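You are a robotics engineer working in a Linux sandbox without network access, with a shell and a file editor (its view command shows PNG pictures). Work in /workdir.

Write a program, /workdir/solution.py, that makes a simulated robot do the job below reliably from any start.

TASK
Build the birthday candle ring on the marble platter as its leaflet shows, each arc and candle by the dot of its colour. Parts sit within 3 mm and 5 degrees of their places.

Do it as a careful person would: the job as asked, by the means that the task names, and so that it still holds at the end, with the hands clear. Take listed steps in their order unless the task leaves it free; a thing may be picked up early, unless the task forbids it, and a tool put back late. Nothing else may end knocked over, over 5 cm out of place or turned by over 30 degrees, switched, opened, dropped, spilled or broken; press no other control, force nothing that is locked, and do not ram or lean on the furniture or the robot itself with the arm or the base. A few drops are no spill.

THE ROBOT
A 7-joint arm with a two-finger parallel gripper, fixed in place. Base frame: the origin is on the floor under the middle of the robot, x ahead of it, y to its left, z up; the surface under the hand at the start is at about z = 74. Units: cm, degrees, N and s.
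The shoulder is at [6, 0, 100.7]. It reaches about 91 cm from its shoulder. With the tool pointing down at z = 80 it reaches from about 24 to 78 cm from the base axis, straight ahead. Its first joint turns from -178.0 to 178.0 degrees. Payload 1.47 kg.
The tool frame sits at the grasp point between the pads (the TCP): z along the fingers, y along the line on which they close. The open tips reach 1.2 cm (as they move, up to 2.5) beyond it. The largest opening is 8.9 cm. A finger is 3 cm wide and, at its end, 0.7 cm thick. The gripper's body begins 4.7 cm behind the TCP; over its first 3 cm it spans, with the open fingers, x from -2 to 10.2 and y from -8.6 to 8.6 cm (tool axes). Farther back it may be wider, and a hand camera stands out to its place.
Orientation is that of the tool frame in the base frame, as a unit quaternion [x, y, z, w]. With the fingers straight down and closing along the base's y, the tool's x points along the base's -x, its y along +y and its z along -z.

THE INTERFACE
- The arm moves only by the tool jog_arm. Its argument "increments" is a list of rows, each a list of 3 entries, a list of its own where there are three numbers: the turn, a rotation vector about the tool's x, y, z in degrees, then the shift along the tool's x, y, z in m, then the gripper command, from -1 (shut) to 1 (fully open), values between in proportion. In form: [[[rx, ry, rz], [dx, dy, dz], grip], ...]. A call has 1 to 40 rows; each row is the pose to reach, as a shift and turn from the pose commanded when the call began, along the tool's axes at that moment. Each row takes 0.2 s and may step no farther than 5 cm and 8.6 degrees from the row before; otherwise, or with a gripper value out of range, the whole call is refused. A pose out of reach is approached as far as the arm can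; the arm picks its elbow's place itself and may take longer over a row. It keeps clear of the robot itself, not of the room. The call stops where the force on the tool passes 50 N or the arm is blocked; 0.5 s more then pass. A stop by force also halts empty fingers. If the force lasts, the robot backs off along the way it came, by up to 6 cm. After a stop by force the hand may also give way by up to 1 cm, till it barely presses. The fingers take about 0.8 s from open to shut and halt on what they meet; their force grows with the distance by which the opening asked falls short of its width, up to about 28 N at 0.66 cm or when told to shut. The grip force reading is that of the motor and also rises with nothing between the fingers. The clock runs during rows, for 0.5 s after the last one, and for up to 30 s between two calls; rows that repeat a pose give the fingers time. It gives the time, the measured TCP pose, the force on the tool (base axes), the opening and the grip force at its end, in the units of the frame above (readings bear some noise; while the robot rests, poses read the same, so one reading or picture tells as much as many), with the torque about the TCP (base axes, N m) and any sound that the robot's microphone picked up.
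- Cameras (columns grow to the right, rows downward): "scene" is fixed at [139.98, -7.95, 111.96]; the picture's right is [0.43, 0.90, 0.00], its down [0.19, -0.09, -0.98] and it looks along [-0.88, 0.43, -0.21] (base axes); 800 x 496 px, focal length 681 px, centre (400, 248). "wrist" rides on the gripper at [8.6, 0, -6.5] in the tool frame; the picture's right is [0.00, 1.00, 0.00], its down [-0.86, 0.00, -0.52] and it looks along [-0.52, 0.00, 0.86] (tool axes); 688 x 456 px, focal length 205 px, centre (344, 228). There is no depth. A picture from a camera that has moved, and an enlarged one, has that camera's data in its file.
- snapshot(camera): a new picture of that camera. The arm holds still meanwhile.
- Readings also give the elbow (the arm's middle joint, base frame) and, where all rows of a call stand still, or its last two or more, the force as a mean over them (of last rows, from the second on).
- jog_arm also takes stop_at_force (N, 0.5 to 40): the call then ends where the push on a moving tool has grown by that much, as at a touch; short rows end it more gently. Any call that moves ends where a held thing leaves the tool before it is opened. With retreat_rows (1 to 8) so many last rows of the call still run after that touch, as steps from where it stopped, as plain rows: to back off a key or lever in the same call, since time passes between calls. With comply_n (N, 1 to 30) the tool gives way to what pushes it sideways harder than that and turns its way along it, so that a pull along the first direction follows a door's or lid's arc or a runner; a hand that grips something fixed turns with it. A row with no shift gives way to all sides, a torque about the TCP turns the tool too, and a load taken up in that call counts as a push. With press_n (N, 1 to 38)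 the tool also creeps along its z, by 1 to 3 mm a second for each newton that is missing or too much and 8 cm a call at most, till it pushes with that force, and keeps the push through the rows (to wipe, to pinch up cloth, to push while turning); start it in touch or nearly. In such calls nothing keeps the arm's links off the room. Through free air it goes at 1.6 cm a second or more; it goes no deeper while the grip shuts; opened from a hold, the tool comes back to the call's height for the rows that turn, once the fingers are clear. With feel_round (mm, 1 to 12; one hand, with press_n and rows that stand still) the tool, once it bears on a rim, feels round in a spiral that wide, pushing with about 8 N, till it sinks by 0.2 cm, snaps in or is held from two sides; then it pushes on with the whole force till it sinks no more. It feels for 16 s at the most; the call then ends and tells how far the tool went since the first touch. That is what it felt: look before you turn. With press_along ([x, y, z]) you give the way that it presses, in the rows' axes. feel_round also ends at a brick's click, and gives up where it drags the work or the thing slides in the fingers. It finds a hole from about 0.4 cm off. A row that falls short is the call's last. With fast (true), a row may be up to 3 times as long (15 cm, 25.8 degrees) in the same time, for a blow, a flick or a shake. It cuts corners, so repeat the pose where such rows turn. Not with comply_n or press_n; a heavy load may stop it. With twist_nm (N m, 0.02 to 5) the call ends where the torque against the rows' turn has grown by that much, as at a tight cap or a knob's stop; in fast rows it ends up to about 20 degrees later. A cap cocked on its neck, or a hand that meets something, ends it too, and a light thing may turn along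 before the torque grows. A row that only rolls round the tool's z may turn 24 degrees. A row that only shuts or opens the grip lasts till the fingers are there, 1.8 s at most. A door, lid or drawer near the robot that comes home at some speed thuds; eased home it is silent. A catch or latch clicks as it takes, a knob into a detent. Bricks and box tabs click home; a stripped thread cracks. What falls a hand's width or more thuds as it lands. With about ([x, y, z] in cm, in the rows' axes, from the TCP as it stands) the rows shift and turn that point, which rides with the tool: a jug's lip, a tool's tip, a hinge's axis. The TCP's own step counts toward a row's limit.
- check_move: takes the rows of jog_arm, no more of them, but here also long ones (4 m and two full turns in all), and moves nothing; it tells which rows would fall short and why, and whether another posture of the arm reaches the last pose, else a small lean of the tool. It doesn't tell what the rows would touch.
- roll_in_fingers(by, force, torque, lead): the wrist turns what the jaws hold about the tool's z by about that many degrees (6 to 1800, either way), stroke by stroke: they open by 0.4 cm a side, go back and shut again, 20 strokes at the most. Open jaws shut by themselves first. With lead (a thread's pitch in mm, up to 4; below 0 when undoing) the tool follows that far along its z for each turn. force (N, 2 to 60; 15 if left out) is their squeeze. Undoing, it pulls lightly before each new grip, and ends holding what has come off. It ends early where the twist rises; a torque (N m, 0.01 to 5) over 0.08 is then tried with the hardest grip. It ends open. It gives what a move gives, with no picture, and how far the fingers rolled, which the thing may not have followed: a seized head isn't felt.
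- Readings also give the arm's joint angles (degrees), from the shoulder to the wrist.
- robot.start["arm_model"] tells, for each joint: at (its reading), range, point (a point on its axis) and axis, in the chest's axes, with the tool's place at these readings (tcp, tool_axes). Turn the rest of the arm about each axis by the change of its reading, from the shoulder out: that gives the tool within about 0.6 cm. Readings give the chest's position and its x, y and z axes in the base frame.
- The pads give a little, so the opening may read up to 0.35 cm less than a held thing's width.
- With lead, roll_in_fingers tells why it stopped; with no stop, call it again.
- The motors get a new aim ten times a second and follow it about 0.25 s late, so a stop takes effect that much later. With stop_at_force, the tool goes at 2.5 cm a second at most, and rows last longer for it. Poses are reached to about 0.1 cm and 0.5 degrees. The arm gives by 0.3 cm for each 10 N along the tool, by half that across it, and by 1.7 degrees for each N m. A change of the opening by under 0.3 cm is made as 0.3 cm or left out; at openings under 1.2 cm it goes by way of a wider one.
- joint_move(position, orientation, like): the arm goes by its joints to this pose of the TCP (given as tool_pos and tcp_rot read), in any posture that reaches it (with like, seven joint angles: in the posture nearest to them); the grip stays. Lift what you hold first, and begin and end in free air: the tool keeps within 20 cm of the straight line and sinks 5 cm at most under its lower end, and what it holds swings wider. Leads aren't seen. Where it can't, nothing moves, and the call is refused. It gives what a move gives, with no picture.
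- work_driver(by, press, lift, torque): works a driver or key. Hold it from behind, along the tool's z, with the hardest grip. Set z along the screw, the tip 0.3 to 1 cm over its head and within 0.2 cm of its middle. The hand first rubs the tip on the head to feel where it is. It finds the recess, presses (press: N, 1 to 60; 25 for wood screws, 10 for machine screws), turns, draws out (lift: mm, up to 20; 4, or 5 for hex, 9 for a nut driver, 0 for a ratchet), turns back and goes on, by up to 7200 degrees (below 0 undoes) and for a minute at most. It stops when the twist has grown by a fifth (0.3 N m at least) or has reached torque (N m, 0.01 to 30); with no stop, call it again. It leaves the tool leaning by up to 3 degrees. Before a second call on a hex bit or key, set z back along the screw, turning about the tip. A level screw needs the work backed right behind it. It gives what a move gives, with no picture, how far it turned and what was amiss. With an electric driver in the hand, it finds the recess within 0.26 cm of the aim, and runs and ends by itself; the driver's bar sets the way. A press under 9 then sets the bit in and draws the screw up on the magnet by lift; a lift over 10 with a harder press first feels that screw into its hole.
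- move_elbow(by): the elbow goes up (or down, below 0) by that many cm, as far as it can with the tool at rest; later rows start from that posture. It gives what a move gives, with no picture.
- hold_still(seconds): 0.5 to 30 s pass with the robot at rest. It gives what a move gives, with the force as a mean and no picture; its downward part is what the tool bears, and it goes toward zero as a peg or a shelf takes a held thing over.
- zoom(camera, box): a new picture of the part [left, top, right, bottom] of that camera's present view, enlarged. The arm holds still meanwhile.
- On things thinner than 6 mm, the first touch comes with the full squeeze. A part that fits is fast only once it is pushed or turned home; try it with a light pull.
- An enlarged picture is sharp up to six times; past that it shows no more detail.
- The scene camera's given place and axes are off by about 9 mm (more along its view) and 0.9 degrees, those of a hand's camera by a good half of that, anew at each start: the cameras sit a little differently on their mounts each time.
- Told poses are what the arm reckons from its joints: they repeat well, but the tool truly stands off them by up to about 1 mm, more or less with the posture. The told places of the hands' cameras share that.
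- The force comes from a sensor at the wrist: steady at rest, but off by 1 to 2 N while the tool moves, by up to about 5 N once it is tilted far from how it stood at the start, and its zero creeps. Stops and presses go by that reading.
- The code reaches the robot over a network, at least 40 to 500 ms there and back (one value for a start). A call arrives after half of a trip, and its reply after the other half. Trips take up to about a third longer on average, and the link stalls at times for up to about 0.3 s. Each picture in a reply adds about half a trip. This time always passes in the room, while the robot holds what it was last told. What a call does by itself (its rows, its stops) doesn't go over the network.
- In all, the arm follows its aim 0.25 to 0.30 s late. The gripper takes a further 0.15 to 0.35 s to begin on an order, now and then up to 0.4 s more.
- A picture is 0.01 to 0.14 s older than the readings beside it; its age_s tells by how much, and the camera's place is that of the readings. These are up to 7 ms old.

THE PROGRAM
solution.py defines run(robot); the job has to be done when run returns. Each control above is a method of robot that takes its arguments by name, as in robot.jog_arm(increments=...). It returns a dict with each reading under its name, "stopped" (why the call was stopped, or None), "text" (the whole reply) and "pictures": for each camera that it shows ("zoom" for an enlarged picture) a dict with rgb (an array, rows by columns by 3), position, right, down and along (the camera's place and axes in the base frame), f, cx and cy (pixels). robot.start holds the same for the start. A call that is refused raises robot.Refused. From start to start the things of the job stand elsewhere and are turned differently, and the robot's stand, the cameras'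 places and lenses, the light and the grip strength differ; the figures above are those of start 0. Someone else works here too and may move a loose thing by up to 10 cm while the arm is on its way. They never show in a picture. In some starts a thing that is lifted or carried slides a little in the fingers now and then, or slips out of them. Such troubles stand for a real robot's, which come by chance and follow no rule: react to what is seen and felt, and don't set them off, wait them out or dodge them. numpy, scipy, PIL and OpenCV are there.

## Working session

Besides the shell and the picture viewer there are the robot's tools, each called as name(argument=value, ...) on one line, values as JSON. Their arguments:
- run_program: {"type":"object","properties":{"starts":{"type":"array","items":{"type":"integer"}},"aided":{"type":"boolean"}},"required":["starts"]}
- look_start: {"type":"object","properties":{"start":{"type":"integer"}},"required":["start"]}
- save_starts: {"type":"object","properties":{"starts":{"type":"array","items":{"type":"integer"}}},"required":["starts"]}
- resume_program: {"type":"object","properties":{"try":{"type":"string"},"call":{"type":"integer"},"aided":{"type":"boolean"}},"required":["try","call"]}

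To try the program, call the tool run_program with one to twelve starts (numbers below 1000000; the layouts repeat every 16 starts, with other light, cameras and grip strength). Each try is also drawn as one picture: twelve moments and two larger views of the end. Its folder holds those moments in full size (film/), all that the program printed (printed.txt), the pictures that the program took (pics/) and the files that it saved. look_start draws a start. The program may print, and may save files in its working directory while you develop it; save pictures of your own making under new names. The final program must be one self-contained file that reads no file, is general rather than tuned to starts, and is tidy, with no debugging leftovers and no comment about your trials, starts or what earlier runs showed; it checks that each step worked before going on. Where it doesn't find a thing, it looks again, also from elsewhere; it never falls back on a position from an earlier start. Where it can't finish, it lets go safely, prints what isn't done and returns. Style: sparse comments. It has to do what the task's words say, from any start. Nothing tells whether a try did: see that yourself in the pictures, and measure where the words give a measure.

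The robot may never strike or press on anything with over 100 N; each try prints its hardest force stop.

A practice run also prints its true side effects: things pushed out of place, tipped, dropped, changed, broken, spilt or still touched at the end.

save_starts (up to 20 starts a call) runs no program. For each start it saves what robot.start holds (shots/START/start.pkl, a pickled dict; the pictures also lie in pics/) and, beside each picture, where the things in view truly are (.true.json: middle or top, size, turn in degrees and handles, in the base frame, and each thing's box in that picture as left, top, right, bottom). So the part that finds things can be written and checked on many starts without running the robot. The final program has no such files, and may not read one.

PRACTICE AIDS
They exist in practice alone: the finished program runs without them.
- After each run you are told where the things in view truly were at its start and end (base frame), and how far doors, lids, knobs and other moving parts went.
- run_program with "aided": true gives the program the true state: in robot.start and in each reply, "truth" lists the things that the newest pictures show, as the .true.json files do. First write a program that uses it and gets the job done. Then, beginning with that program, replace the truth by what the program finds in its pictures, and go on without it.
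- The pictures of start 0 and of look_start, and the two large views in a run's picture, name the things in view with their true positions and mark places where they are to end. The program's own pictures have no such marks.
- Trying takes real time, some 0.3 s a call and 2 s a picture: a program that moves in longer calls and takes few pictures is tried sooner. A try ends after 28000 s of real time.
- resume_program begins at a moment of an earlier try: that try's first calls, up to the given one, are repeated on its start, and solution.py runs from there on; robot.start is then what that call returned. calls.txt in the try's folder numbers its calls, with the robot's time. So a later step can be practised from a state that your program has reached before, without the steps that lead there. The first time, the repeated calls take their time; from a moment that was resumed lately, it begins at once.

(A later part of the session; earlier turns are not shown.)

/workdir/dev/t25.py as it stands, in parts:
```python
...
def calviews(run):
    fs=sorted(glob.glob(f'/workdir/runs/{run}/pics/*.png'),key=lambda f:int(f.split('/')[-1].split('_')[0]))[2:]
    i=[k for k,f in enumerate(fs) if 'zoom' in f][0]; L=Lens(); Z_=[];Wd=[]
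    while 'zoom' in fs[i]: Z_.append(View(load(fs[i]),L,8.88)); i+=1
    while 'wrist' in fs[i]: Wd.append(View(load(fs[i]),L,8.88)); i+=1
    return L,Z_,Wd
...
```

```bash
cd /workdir && cat > dev/measure.py <<'EOF'
import numpy as np
# platter x y yaw | arcs R Y G B (x y yaw) | candles R Y G B | cups | stem hat
D={
1000:"31.5 48.3 3|35.6 53.5 3 26.4 52.4 93 27.5 43.2 -177 36.7 44.3 -87|36.8 54.1 25.9 53.6 26.4 42.7 37.4 43.1|25.8 53.6 37.4 43.1 26.4 42.7 36.8 54.1|31.6 48.3 31.6 48.4",
1001:"28.4 52.9 7|32.1 58.3 7 23.1 56.5 97 24.9 47.5 -173 33.9 49.2 -82|33.2 59.0 22.5 57.7 23.8 46.9 34.7 48.2|23.8 46.8 33.2 59.0 22.5 57.7 34.6 48.1|28.5 52.9 28.5 53.0",
1002:"32.5 47.5 0|36.8 52.5 0 27.6 51.8 90 28.3 42.6 180 37.5 43.3 -90|38.1 53.1 27.1 53.0 27.2 42.1 38.1 42.0|27.2 42.1 38.1 53.0 27.1 53.0 38.1 42.0|32.6 47.5 32.6 47.5",
1003:"40.9 -19.2 -88|46.0 -23.3 -88 45.0 -14.2 2 35.9 -15.2 91 36.8 -24.3 -178|46.6 -24.6 46.3 -13.6 35.4 -14.0 35.7 -24.9|35.4 -14.0 35.7 -24.9 46.6 -24.5 46.3 -13.6|41.0 -19.3 41.0 -19.3",
1004:"28.2 45.5 0|32.5 50.5 0 23.3 49.8 89 23.9 40.7 179 33.1 41.3 -90|33.7 51.1 22.9 51.1 22.8 40.3 33.7 40.1|33.7 51.0 22.7 40.2 22.8 51.1 33.7 40.1|28.2 45.6 28.3 45.6",
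1005:"44.2 -23.7 -86|49.4 -27.7 -86 48.2 -18.6 3 39.1 -19.8 93 40.3 -28.9 -176|50.1 -28.9 49.4 -18.0 38.6 -18.7 39.2 -29.5|39.2 -29.5 50.0 -28.9 38.5 -18.7 49.4 -18.0|44.2 -23.7 44.2 -23.8",
1006:"28.2 49.5 -10|33.2 53.6 -10 24.0 54.6 80 23.2 45.5 170 32.3 44.5 -100|34.5 54.0 23.8 55.9 22.0 45.2 32.7 43.3|23.8 55.9 34.5 54.0 32.7 43.3 21.9 45.2|28.2 49.5 28.2 49.6",
1007:"37.5 47.5 0|41.8 52.5 0 32.6 51.8 90 33.3 42.7 180 42.5 43.3 -90|43.1 53.1 32.2 53.0 32.2 42.2 43.1 42.1|32.2 42.2 43.0 53.0 32.2 53.1 43.1 42.1|37.6 47.5 37.6 47.6",
1008:"32.5 47.5 0|36.8 52.4 0 27.6 51.8 90 28.2 42.6 180 37.4 43.2 -91|38.1 53.1 27.0 53.1 27.0 42.2 37.9 42.1|27.0 53.0 27.0 42.1 38.0 42.1 38.1 53.0|32.5 47.5 32.5 47.5",
1009:"22.5 52.5 0|26.7 57.3 0 17.5 56.7 90 18.2 47.5 180 27.4 48.2 -90|28.0 58.0 17.0 58.0 17.0 47.0 27.9 47.0|17.0 57.9 17.0 46.9 27.9 57.9 27.9 47.0|22.5 52.5 22.6 52.4",
1010:"29.6 50.2 2|33.7 55.2 1 24.6 54.3 92 25.5 45.1 -179 34.6 46.1 -88|34.9 55.9 24.1 55.6 24.3 44.7 35.2 45.0|35.2 45.0 24.3 44.6 34.9 55.8 24.1 55.5|29.6 50.2 29.6 50.2",
1011:"17.4 49.2 -1|21.7 54.1 -1 12.6 53.7 89 13.1 44.5 178 22.3 44.9 -91|23.0 54.7 12.1 55.0 11.9 44.1 22.8 43.8|12.1 54.9 22.8 43.8 11.9 44.0 23.0 54.7|17.4 49.3 17.4 49.3",
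1012:"40.8 -31.8 -86|46.1 -35.7 -86 44.7 -26.6 4 35.6 -27.9 94 37.0 -37.0 -175|46.8 -36.9 45.9 -26.0 35.0 -26.9 35.9 -37.7|46.7 -36.9 45.9 -26.0 35.9 -37.7 35.0 -26.8|40.9 -31.8 40.8 -31.8",
1013:"27.5 54.1 -9|32.4 58.3 -9 23.3 59.1 81 22.5 49.9 171 31.6 49.1 -99|33.7 58.7 22.9 60.4 21.3 49.7 32.0 48.0|23.0 60.4 32.0 47.9 21.3 49.7 33.7 58.7|27.4 54.1 27.5 54.1",
1014:"39.5 -32.7 -90|44.4 -37.0 -90 43.7 -27.8 0 34.6 -28.5 90 35.3 -37.7 -179|45.1 -38.3 45.0 -27.4 34.1 -27.4 34.1 -38.4|45.0 -38.2 34.1 -38.3 34.1 -27.4 45.0 -27.4|39.5 -32.7 39.5 -32.7",
1015:"40.1 -33.6 -86|45.3 -37.6 -86 44.1 -28.5 4 35.0 -29.8 94 36.2 -38.8 -176|46.0 -38.8 45.3 -27.9 34.4 -28.7 35.1 -39.5|35.1 -39.5 46.0 -38.8 34.4 -28.7 45.3 -27.9|40.1 -33.6 40.2 -33.7"}
for s,t in D.items():
    p,a,c,u,m=[np.array(x.split(),float) for x in t.split('|')]
    C=p[0]+1j*p[1]; q=np.exp(1j*np.radians(p[2]+90*np.arange(4))); z=lambda v,n=2: v.reshape(-1,n)[:,0]+1j*v.reshape(-1,n)[:,1]
    H=C+7.7*q*np.exp(1j*np.pi/4)
    print(s,'arc mm %.1f deg %.0f'%(10*abs(z(a,3)-C-(4.25+4.915j)*q).max(),abs((a[2::3]-p[2]-90*np.arange(4)+180)%360-180).max()),
      'candle %.1f cup %.1f toadstool %.1f'%(10*abs(z(c)-H).max(),10*abs(z(u)[:,None]-H).min(0).max(),10*abs(z(m)-C).max()))
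EOF
python3 dev/measure.py
python3 - <<'EOF'
import glob
for d in sorted(glob.glob('/workdir/runs/029_*')+glob.glob('/workdir/runs/030_*')):
    L=[l.split() for l in open(d+'/calls.txt')]
    s=''.join({'jog_arm':'j','joint_move':'M','hold_still':'h','snapshot':'S','zoom':'z','check_move':'c'}[l[3]] for l in L)
    import re
    sv=[m for m in re.finditer(r'(MhSz*){8,}',s)]
    print(d[-4:],len(s),[(m.start()+1,s[max(0,m.start()-28):m.start()]) for m in sv[1:-1]], {len(l) for l in L})
EOF
```

```text
1000 arc mm 1.3 deg 0 candle 1.9 cup 1.8 toadstool 1.4
1001 arc mm 1.3 deg 1 candle 2.4 cup 1.8 toadstool 1.4
1002 arc mm 1.0 deg 0 candle 2.2 cup 1.6 toadstool 1.0
1003 arc mm 1.0 deg 1 candle 1.6 cup 1.5 toadstool 1.4
1004 arc mm 1.3 deg 1 candle 2.5 cup 1.6 toadstool 1.4
1005 arc mm 1.4 deg 1 candle 2.2 cup 1.9 toadstool 1.0
1006 arc mm 1.2 deg 0 candle 1.6 cup 1.4 toadstool 1.0
1007 arc mm 1.3 deg 0 candle 2.2 cup 2.1 toadstool 1.4
1008 arc mm 0.5 deg 1 candle 2.2 cup 1.6 toadstool 0.0
1009 arc mm 1.3 deg 0 candle 0.8 cup 1.6 toadstool 1.4
1010 arc mm 0.6 deg 1 candle 2.0 cup 1.4 toadstool 0.0
1011 arc mm 1.7 deg 1 candle 2.7 cup 1.7 toadstool 1.0
1012 arc mm 1.0 deg 1 candle 1.9 cup 1.8 toadstool 1.0
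1013 arc mm 1.0 deg 0 candle 1.3 cup 1.3 toadstool 1.0
1014 arc mm 1.0 deg 1 candle 2.6 cup 1.6 toadstool 0.0
1015 arc mm 1.4 deg 0 candle 1.9 cup 1.9 toadstool 1.4
1000 505 [] {4}
1001 506 [] {4}
1002 508 [] {4}
1003 559 [(133, 'hzcjhSzzjjjjhzjMhcccjhzjjMhj')] {4}
1004 510 [] {4}
1005 659 [(138, 'SzzjjjjhzjMhcccjhzSjjjjjjMhj'), (272, 'cjhzcccjjhzSjjjhzcjjjjjjjMhj')] {4}
1006 556 [(106, 'hzcjhSzzjjjjhzjMhcccjhzjjMhj')] {4}
1007 645 [(88, 'SMhSjMhzcccjhzSjjjhzcjjjjMhj'), (150, 'hSMhSjMhcccjhzSjjjhzcjjjjMhj')] {4}
1008 638 [(79, 'SMhSMhSMhSMhSjMhzcccjhzjjMhj'), (389, 'jjjhzjMhcccjhzSjjjhzcjjjjMhj')] {4}
1009 502 [] {4}
1010 507 [] {4}
1011 548 [(132, 'cjhSzzjjjjjjhzjMhcccjhzjjMhj')] {4}
1012 507 [] {4}
1013 526 [] {4}
1014 513 [] {4}
1015 505 [] {4}
```

View /workdir/runs/029_start1008/film.png

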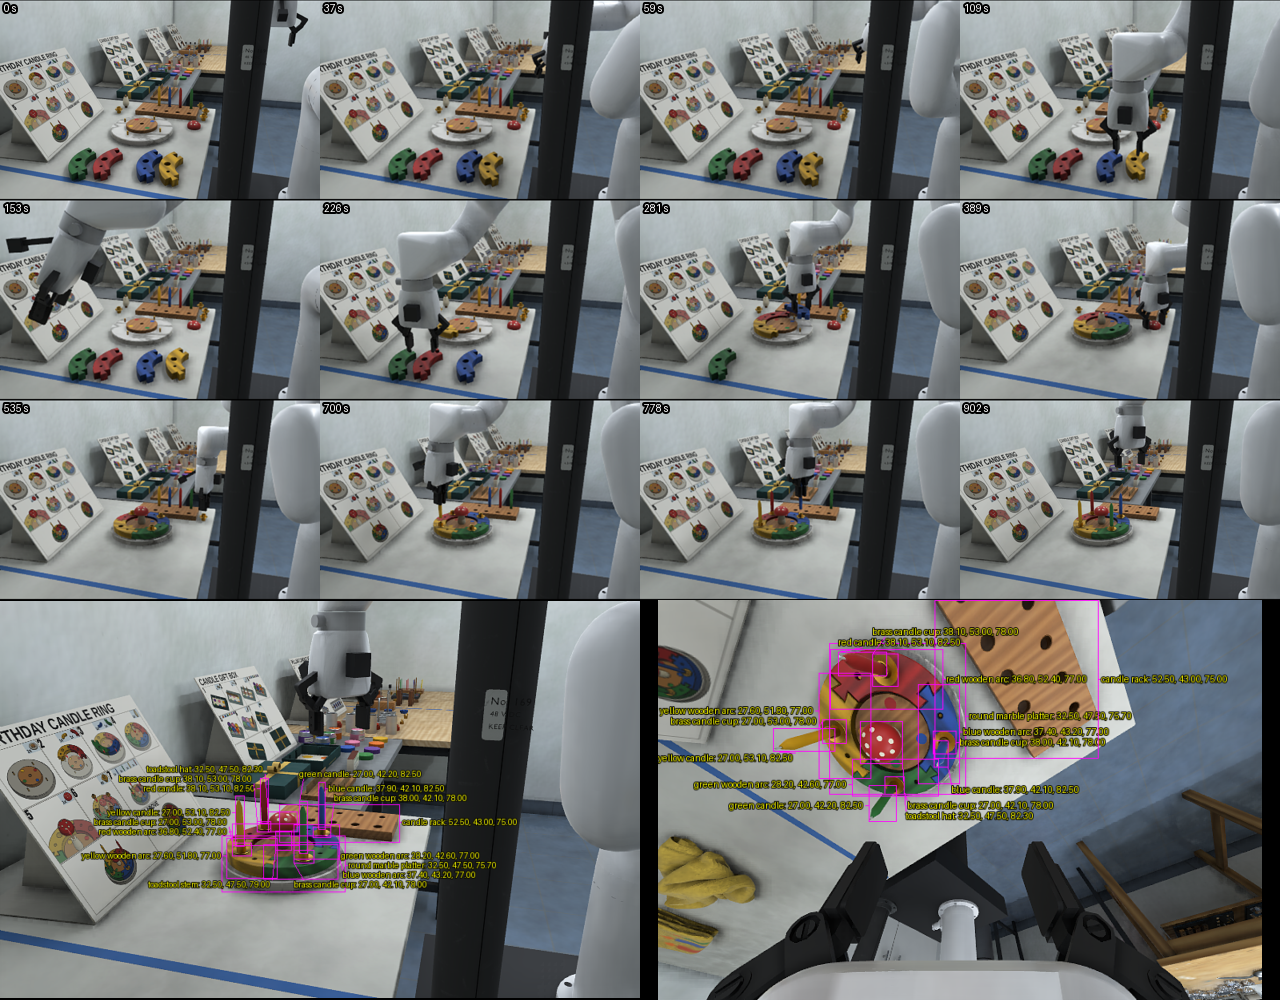

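```bash
cd /workdir && cat >> dev/measure.py <<'EOF'
E={k:[] for k in('arc','cup','candle','stem','hat','candle-cup')}
for s,t in D.items():
    p,a,c,u,m=[np.array(x.split(),float) for x in t.split('|')]
    C=p[0]+1j*p[1]; q=np.exp(1j*np.radians(p[2]+90*np.arange(4))); H=C+7.7*q*np.exp(1j*np.pi/4); r=(C-6)/abs(C-6)
    U=z(u)[abs(z(u)[:,None]-H).argmin(0)]
    for k,e in (('arc',z(a,3)-C-(4.25+4.915j)*q),('cup',U-H),('candle',z(c)-H),('stem',z(m)[:1]-C),('hat',z(m)[1:]-C),('candle-cup',z(c)-U)): E[k]+=list(10*e/r)
for k,e in E.items():
    e=np.array(e); print(k,'mean out %.2f side %.2f  sd %.2f %.2f'%(e.real.mean(),e.imag.mean(),e.real.std(),e.imag.std()))
EOF
python3 dev/measure.py | tail -6
python3 - <<'EOF'
import glob,cv2,numpy as np,os
ev=[(1003,133),(1005,138),(1005,272),(1006,106),(1007,88),(1007,150),(1008,79),(1008,389),(1011,132)]
rows=[]
for s,c in ev:
    d=f'/workdir/runs/029_start{s}'
    L=[l.split() for l in open(d+'/calls.txt')]
    P=[p for p in sorted(glob.glob(d+'/pics/*.png')) if not os.path.basename(p).startswith('000')]
    n=sum(l[3] in('snapshot','zoom') for l in L[:c]); tot=sum(l[3] in('snapshot','zoom') for l in L)
    k=3 if s not in(1003,1005,1008) or c<200 else 5
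    pick=P[n-3:n]+[P[4+k],P[n+k]]
    print(s,c,len(P),tot,[os.path.basename(p) for p in pick])
    r=[]
    for p in pick:
        im=cv2.imread(p); f=min(320/im.shape[1],212/im.shape[0]); im=cv2.resize(im,None,fx=f,fy=f,interpolation=cv2.INTER_AREA)
        t=np.zeros((214,322,3),np.uint8); t[:im.shape[0],:im.shape[1]]=im
        cv2.putText(t,f'{s} {os.path.basename(p)[:-4]}',(3,14),0,0.5,(0,255,255),1); r.append(t)
    rows.append(np.hstack(r))
cv2.imwrite('/workdir/v/final_events_a.png',np.vstack(rows[:5])); cv2.imwrite('/workdir/v/final_events_b.png',np.vstack(rows[5:]))
EOF
```

```text
arc mean out 0.37 side -0.05  sd 0.63 0.49
cup mean out 0.88 side -0.20  sd 0.71 0.63
candle mean out 1.25 side -0.18  sd 0.69 0.72
stem mean out 0.34 side -0.10  sd 0.45 0.54
hat mean out 0.65 side -0.28  sd 0.66 0.43
candle-cup mean out 0.37 side 0.02  sd 0.52 0.40
1003 133 151 151 ['135_zoom.png', '143_zoom.png', '153_zoom.png', '044_wrist.png', '172_wrist.png']
1005 138 173 173 ['139_zoom.png', '149_zoom.png', '150_wrist.png', '042_wrist.png', '174_wrist.png']
1005 272 173 173 ['288_zoom.png', '289_wrist.png', '294_zoom.png', '049_wrist.png', '325_wrist.png']
1006 106 149 149 ['100_zoom.png', '107_zoom.png', '118_zoom.png', '042_wrist.png', '138_wrist.png']
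1007 88 172 172 ['089_zoom.png', '090_wrist.png', '096_zoom.png', '043_wrist.png', '119_wrist.png']
1007 150 172 172 ['160_zoom.png', '161_wrist.png', '167_zoom.png', '043_wrist.png', '189_wrist.png']
1008 79 170 170 ['076_wrist.png', '081_zoom.png', '089_zoom.png', '043_wrist.png', '109_wrist.png']
1008 389 170 170 ['417_zoom.png', '418_wrist.png', '424_zoom.png', '051_wrist.png', '451_wrist.png']
1011 132 146 146 ['130_zoom.png', '140_zoom.png', '150_zoom.png', '043_wrist.png', '171_wrist.png']
```

View /workdir/v/final_events_a.png

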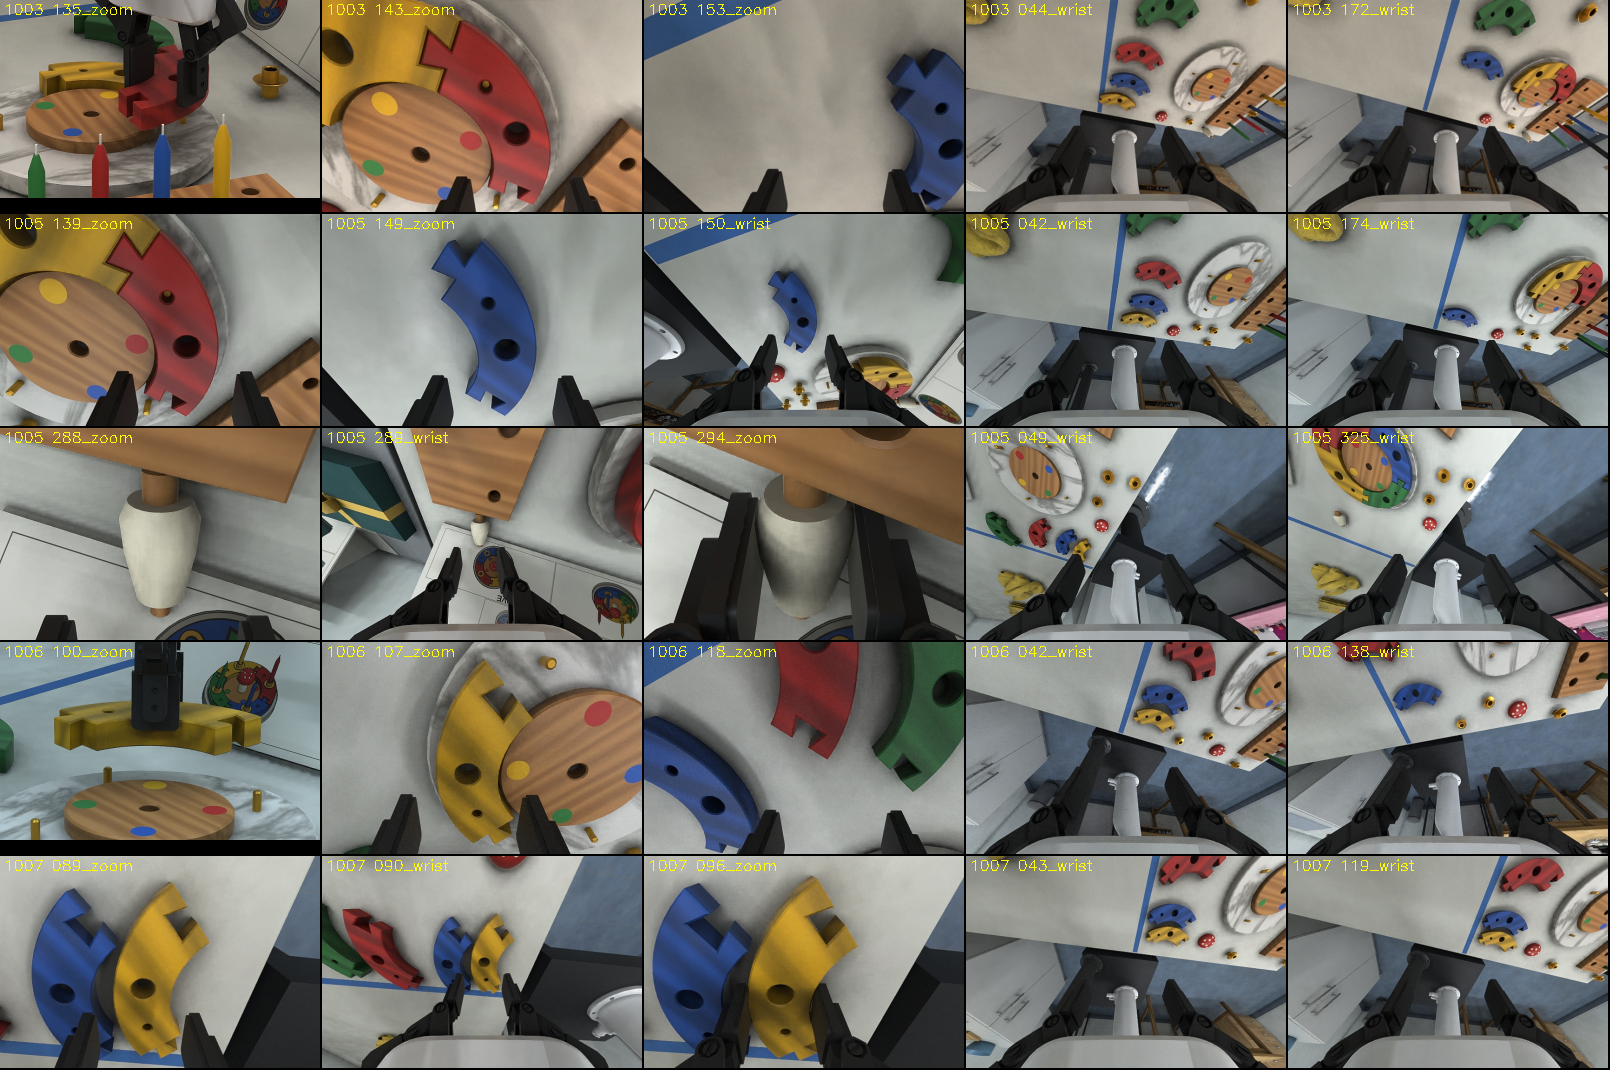

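View /workdir/v/final_events_b.png

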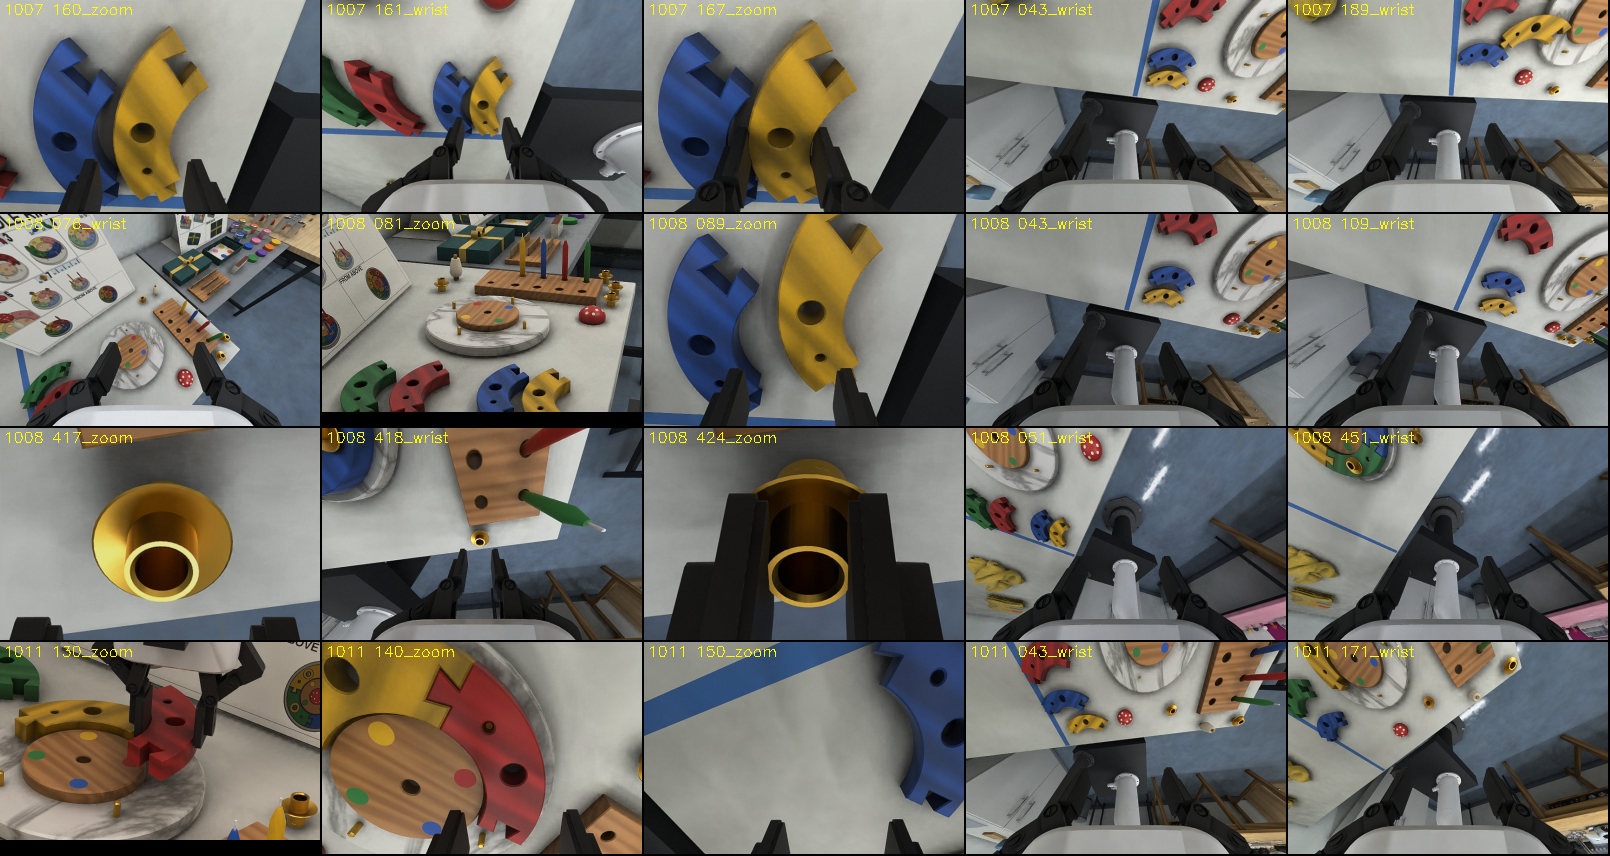

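```bash
cd /workdir && cmp solution.py runs/029_start1000/solution.py && cmp solution.py runs/030_start1015/solution.py && echo same && python3 - <<'EOF'
import glob,cv2,numpy as np,os
P=[p for p in sorted(glob.glob('/workdir/runs/029_start1008/pics/*_wrist.png')) if 424<int(os.path.basename(p)[:3])<470]
print([os.path.basename(p) for p in P])
cv2.imwrite('/workdir/v/final_cup.png',np.vstack([np.hstack([cv2.imread(P[i]) for i in r]) for r in((0,1),(4,5))]))
EOF
```

```text
same
['435_wrist.png', '438_wrist.png', '442_wrist.png', '445_wrist.png', '448_wrist.png', '451_wrist.png', '454_wrist.png', '457_wrist.png', '460_wrist.png', '463_wrist.png', '467_wrist.png']
```

View /workdir/v/final_cup.png

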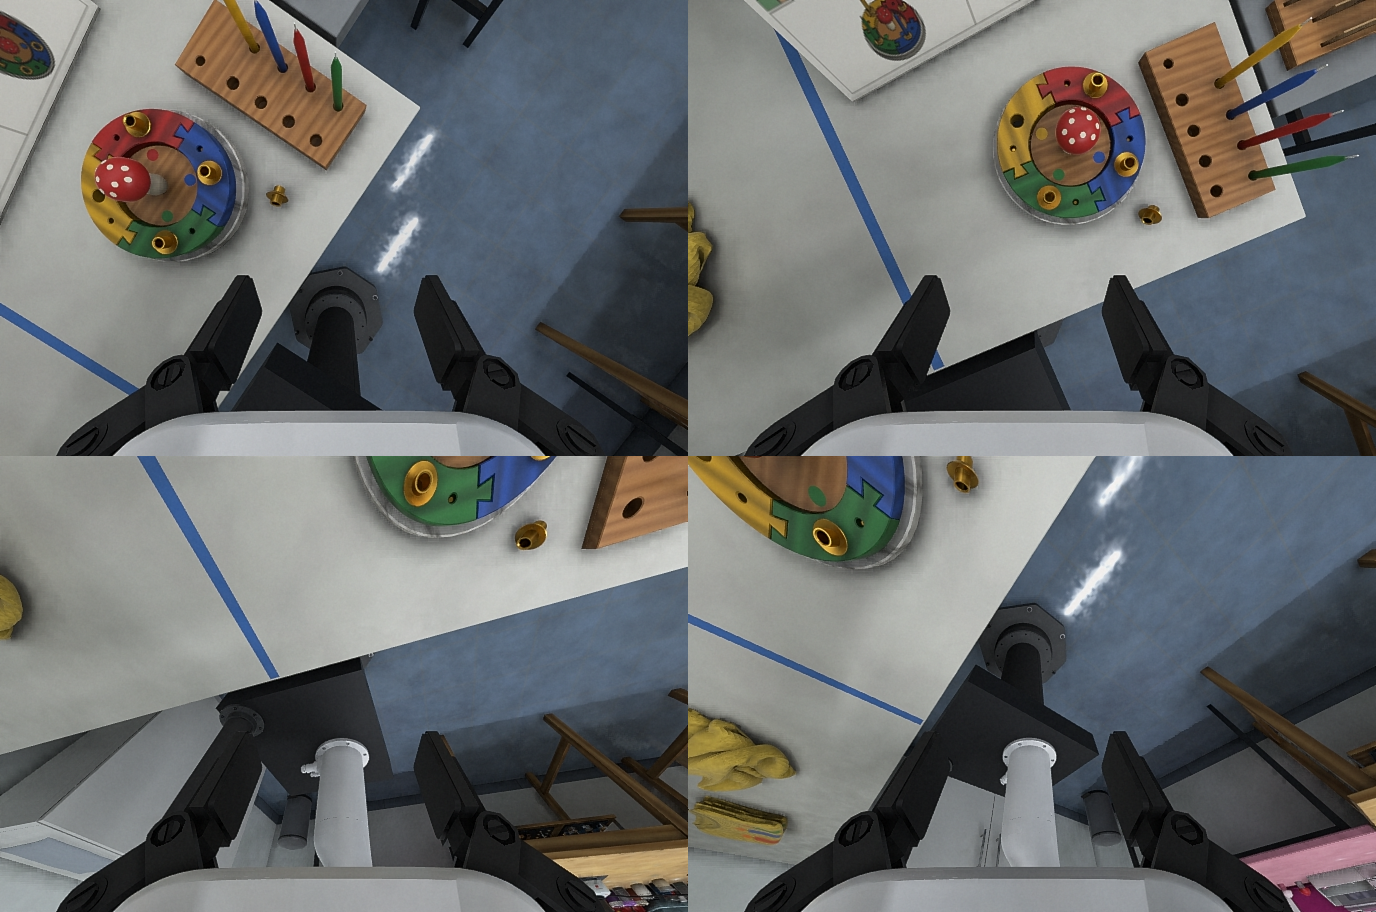

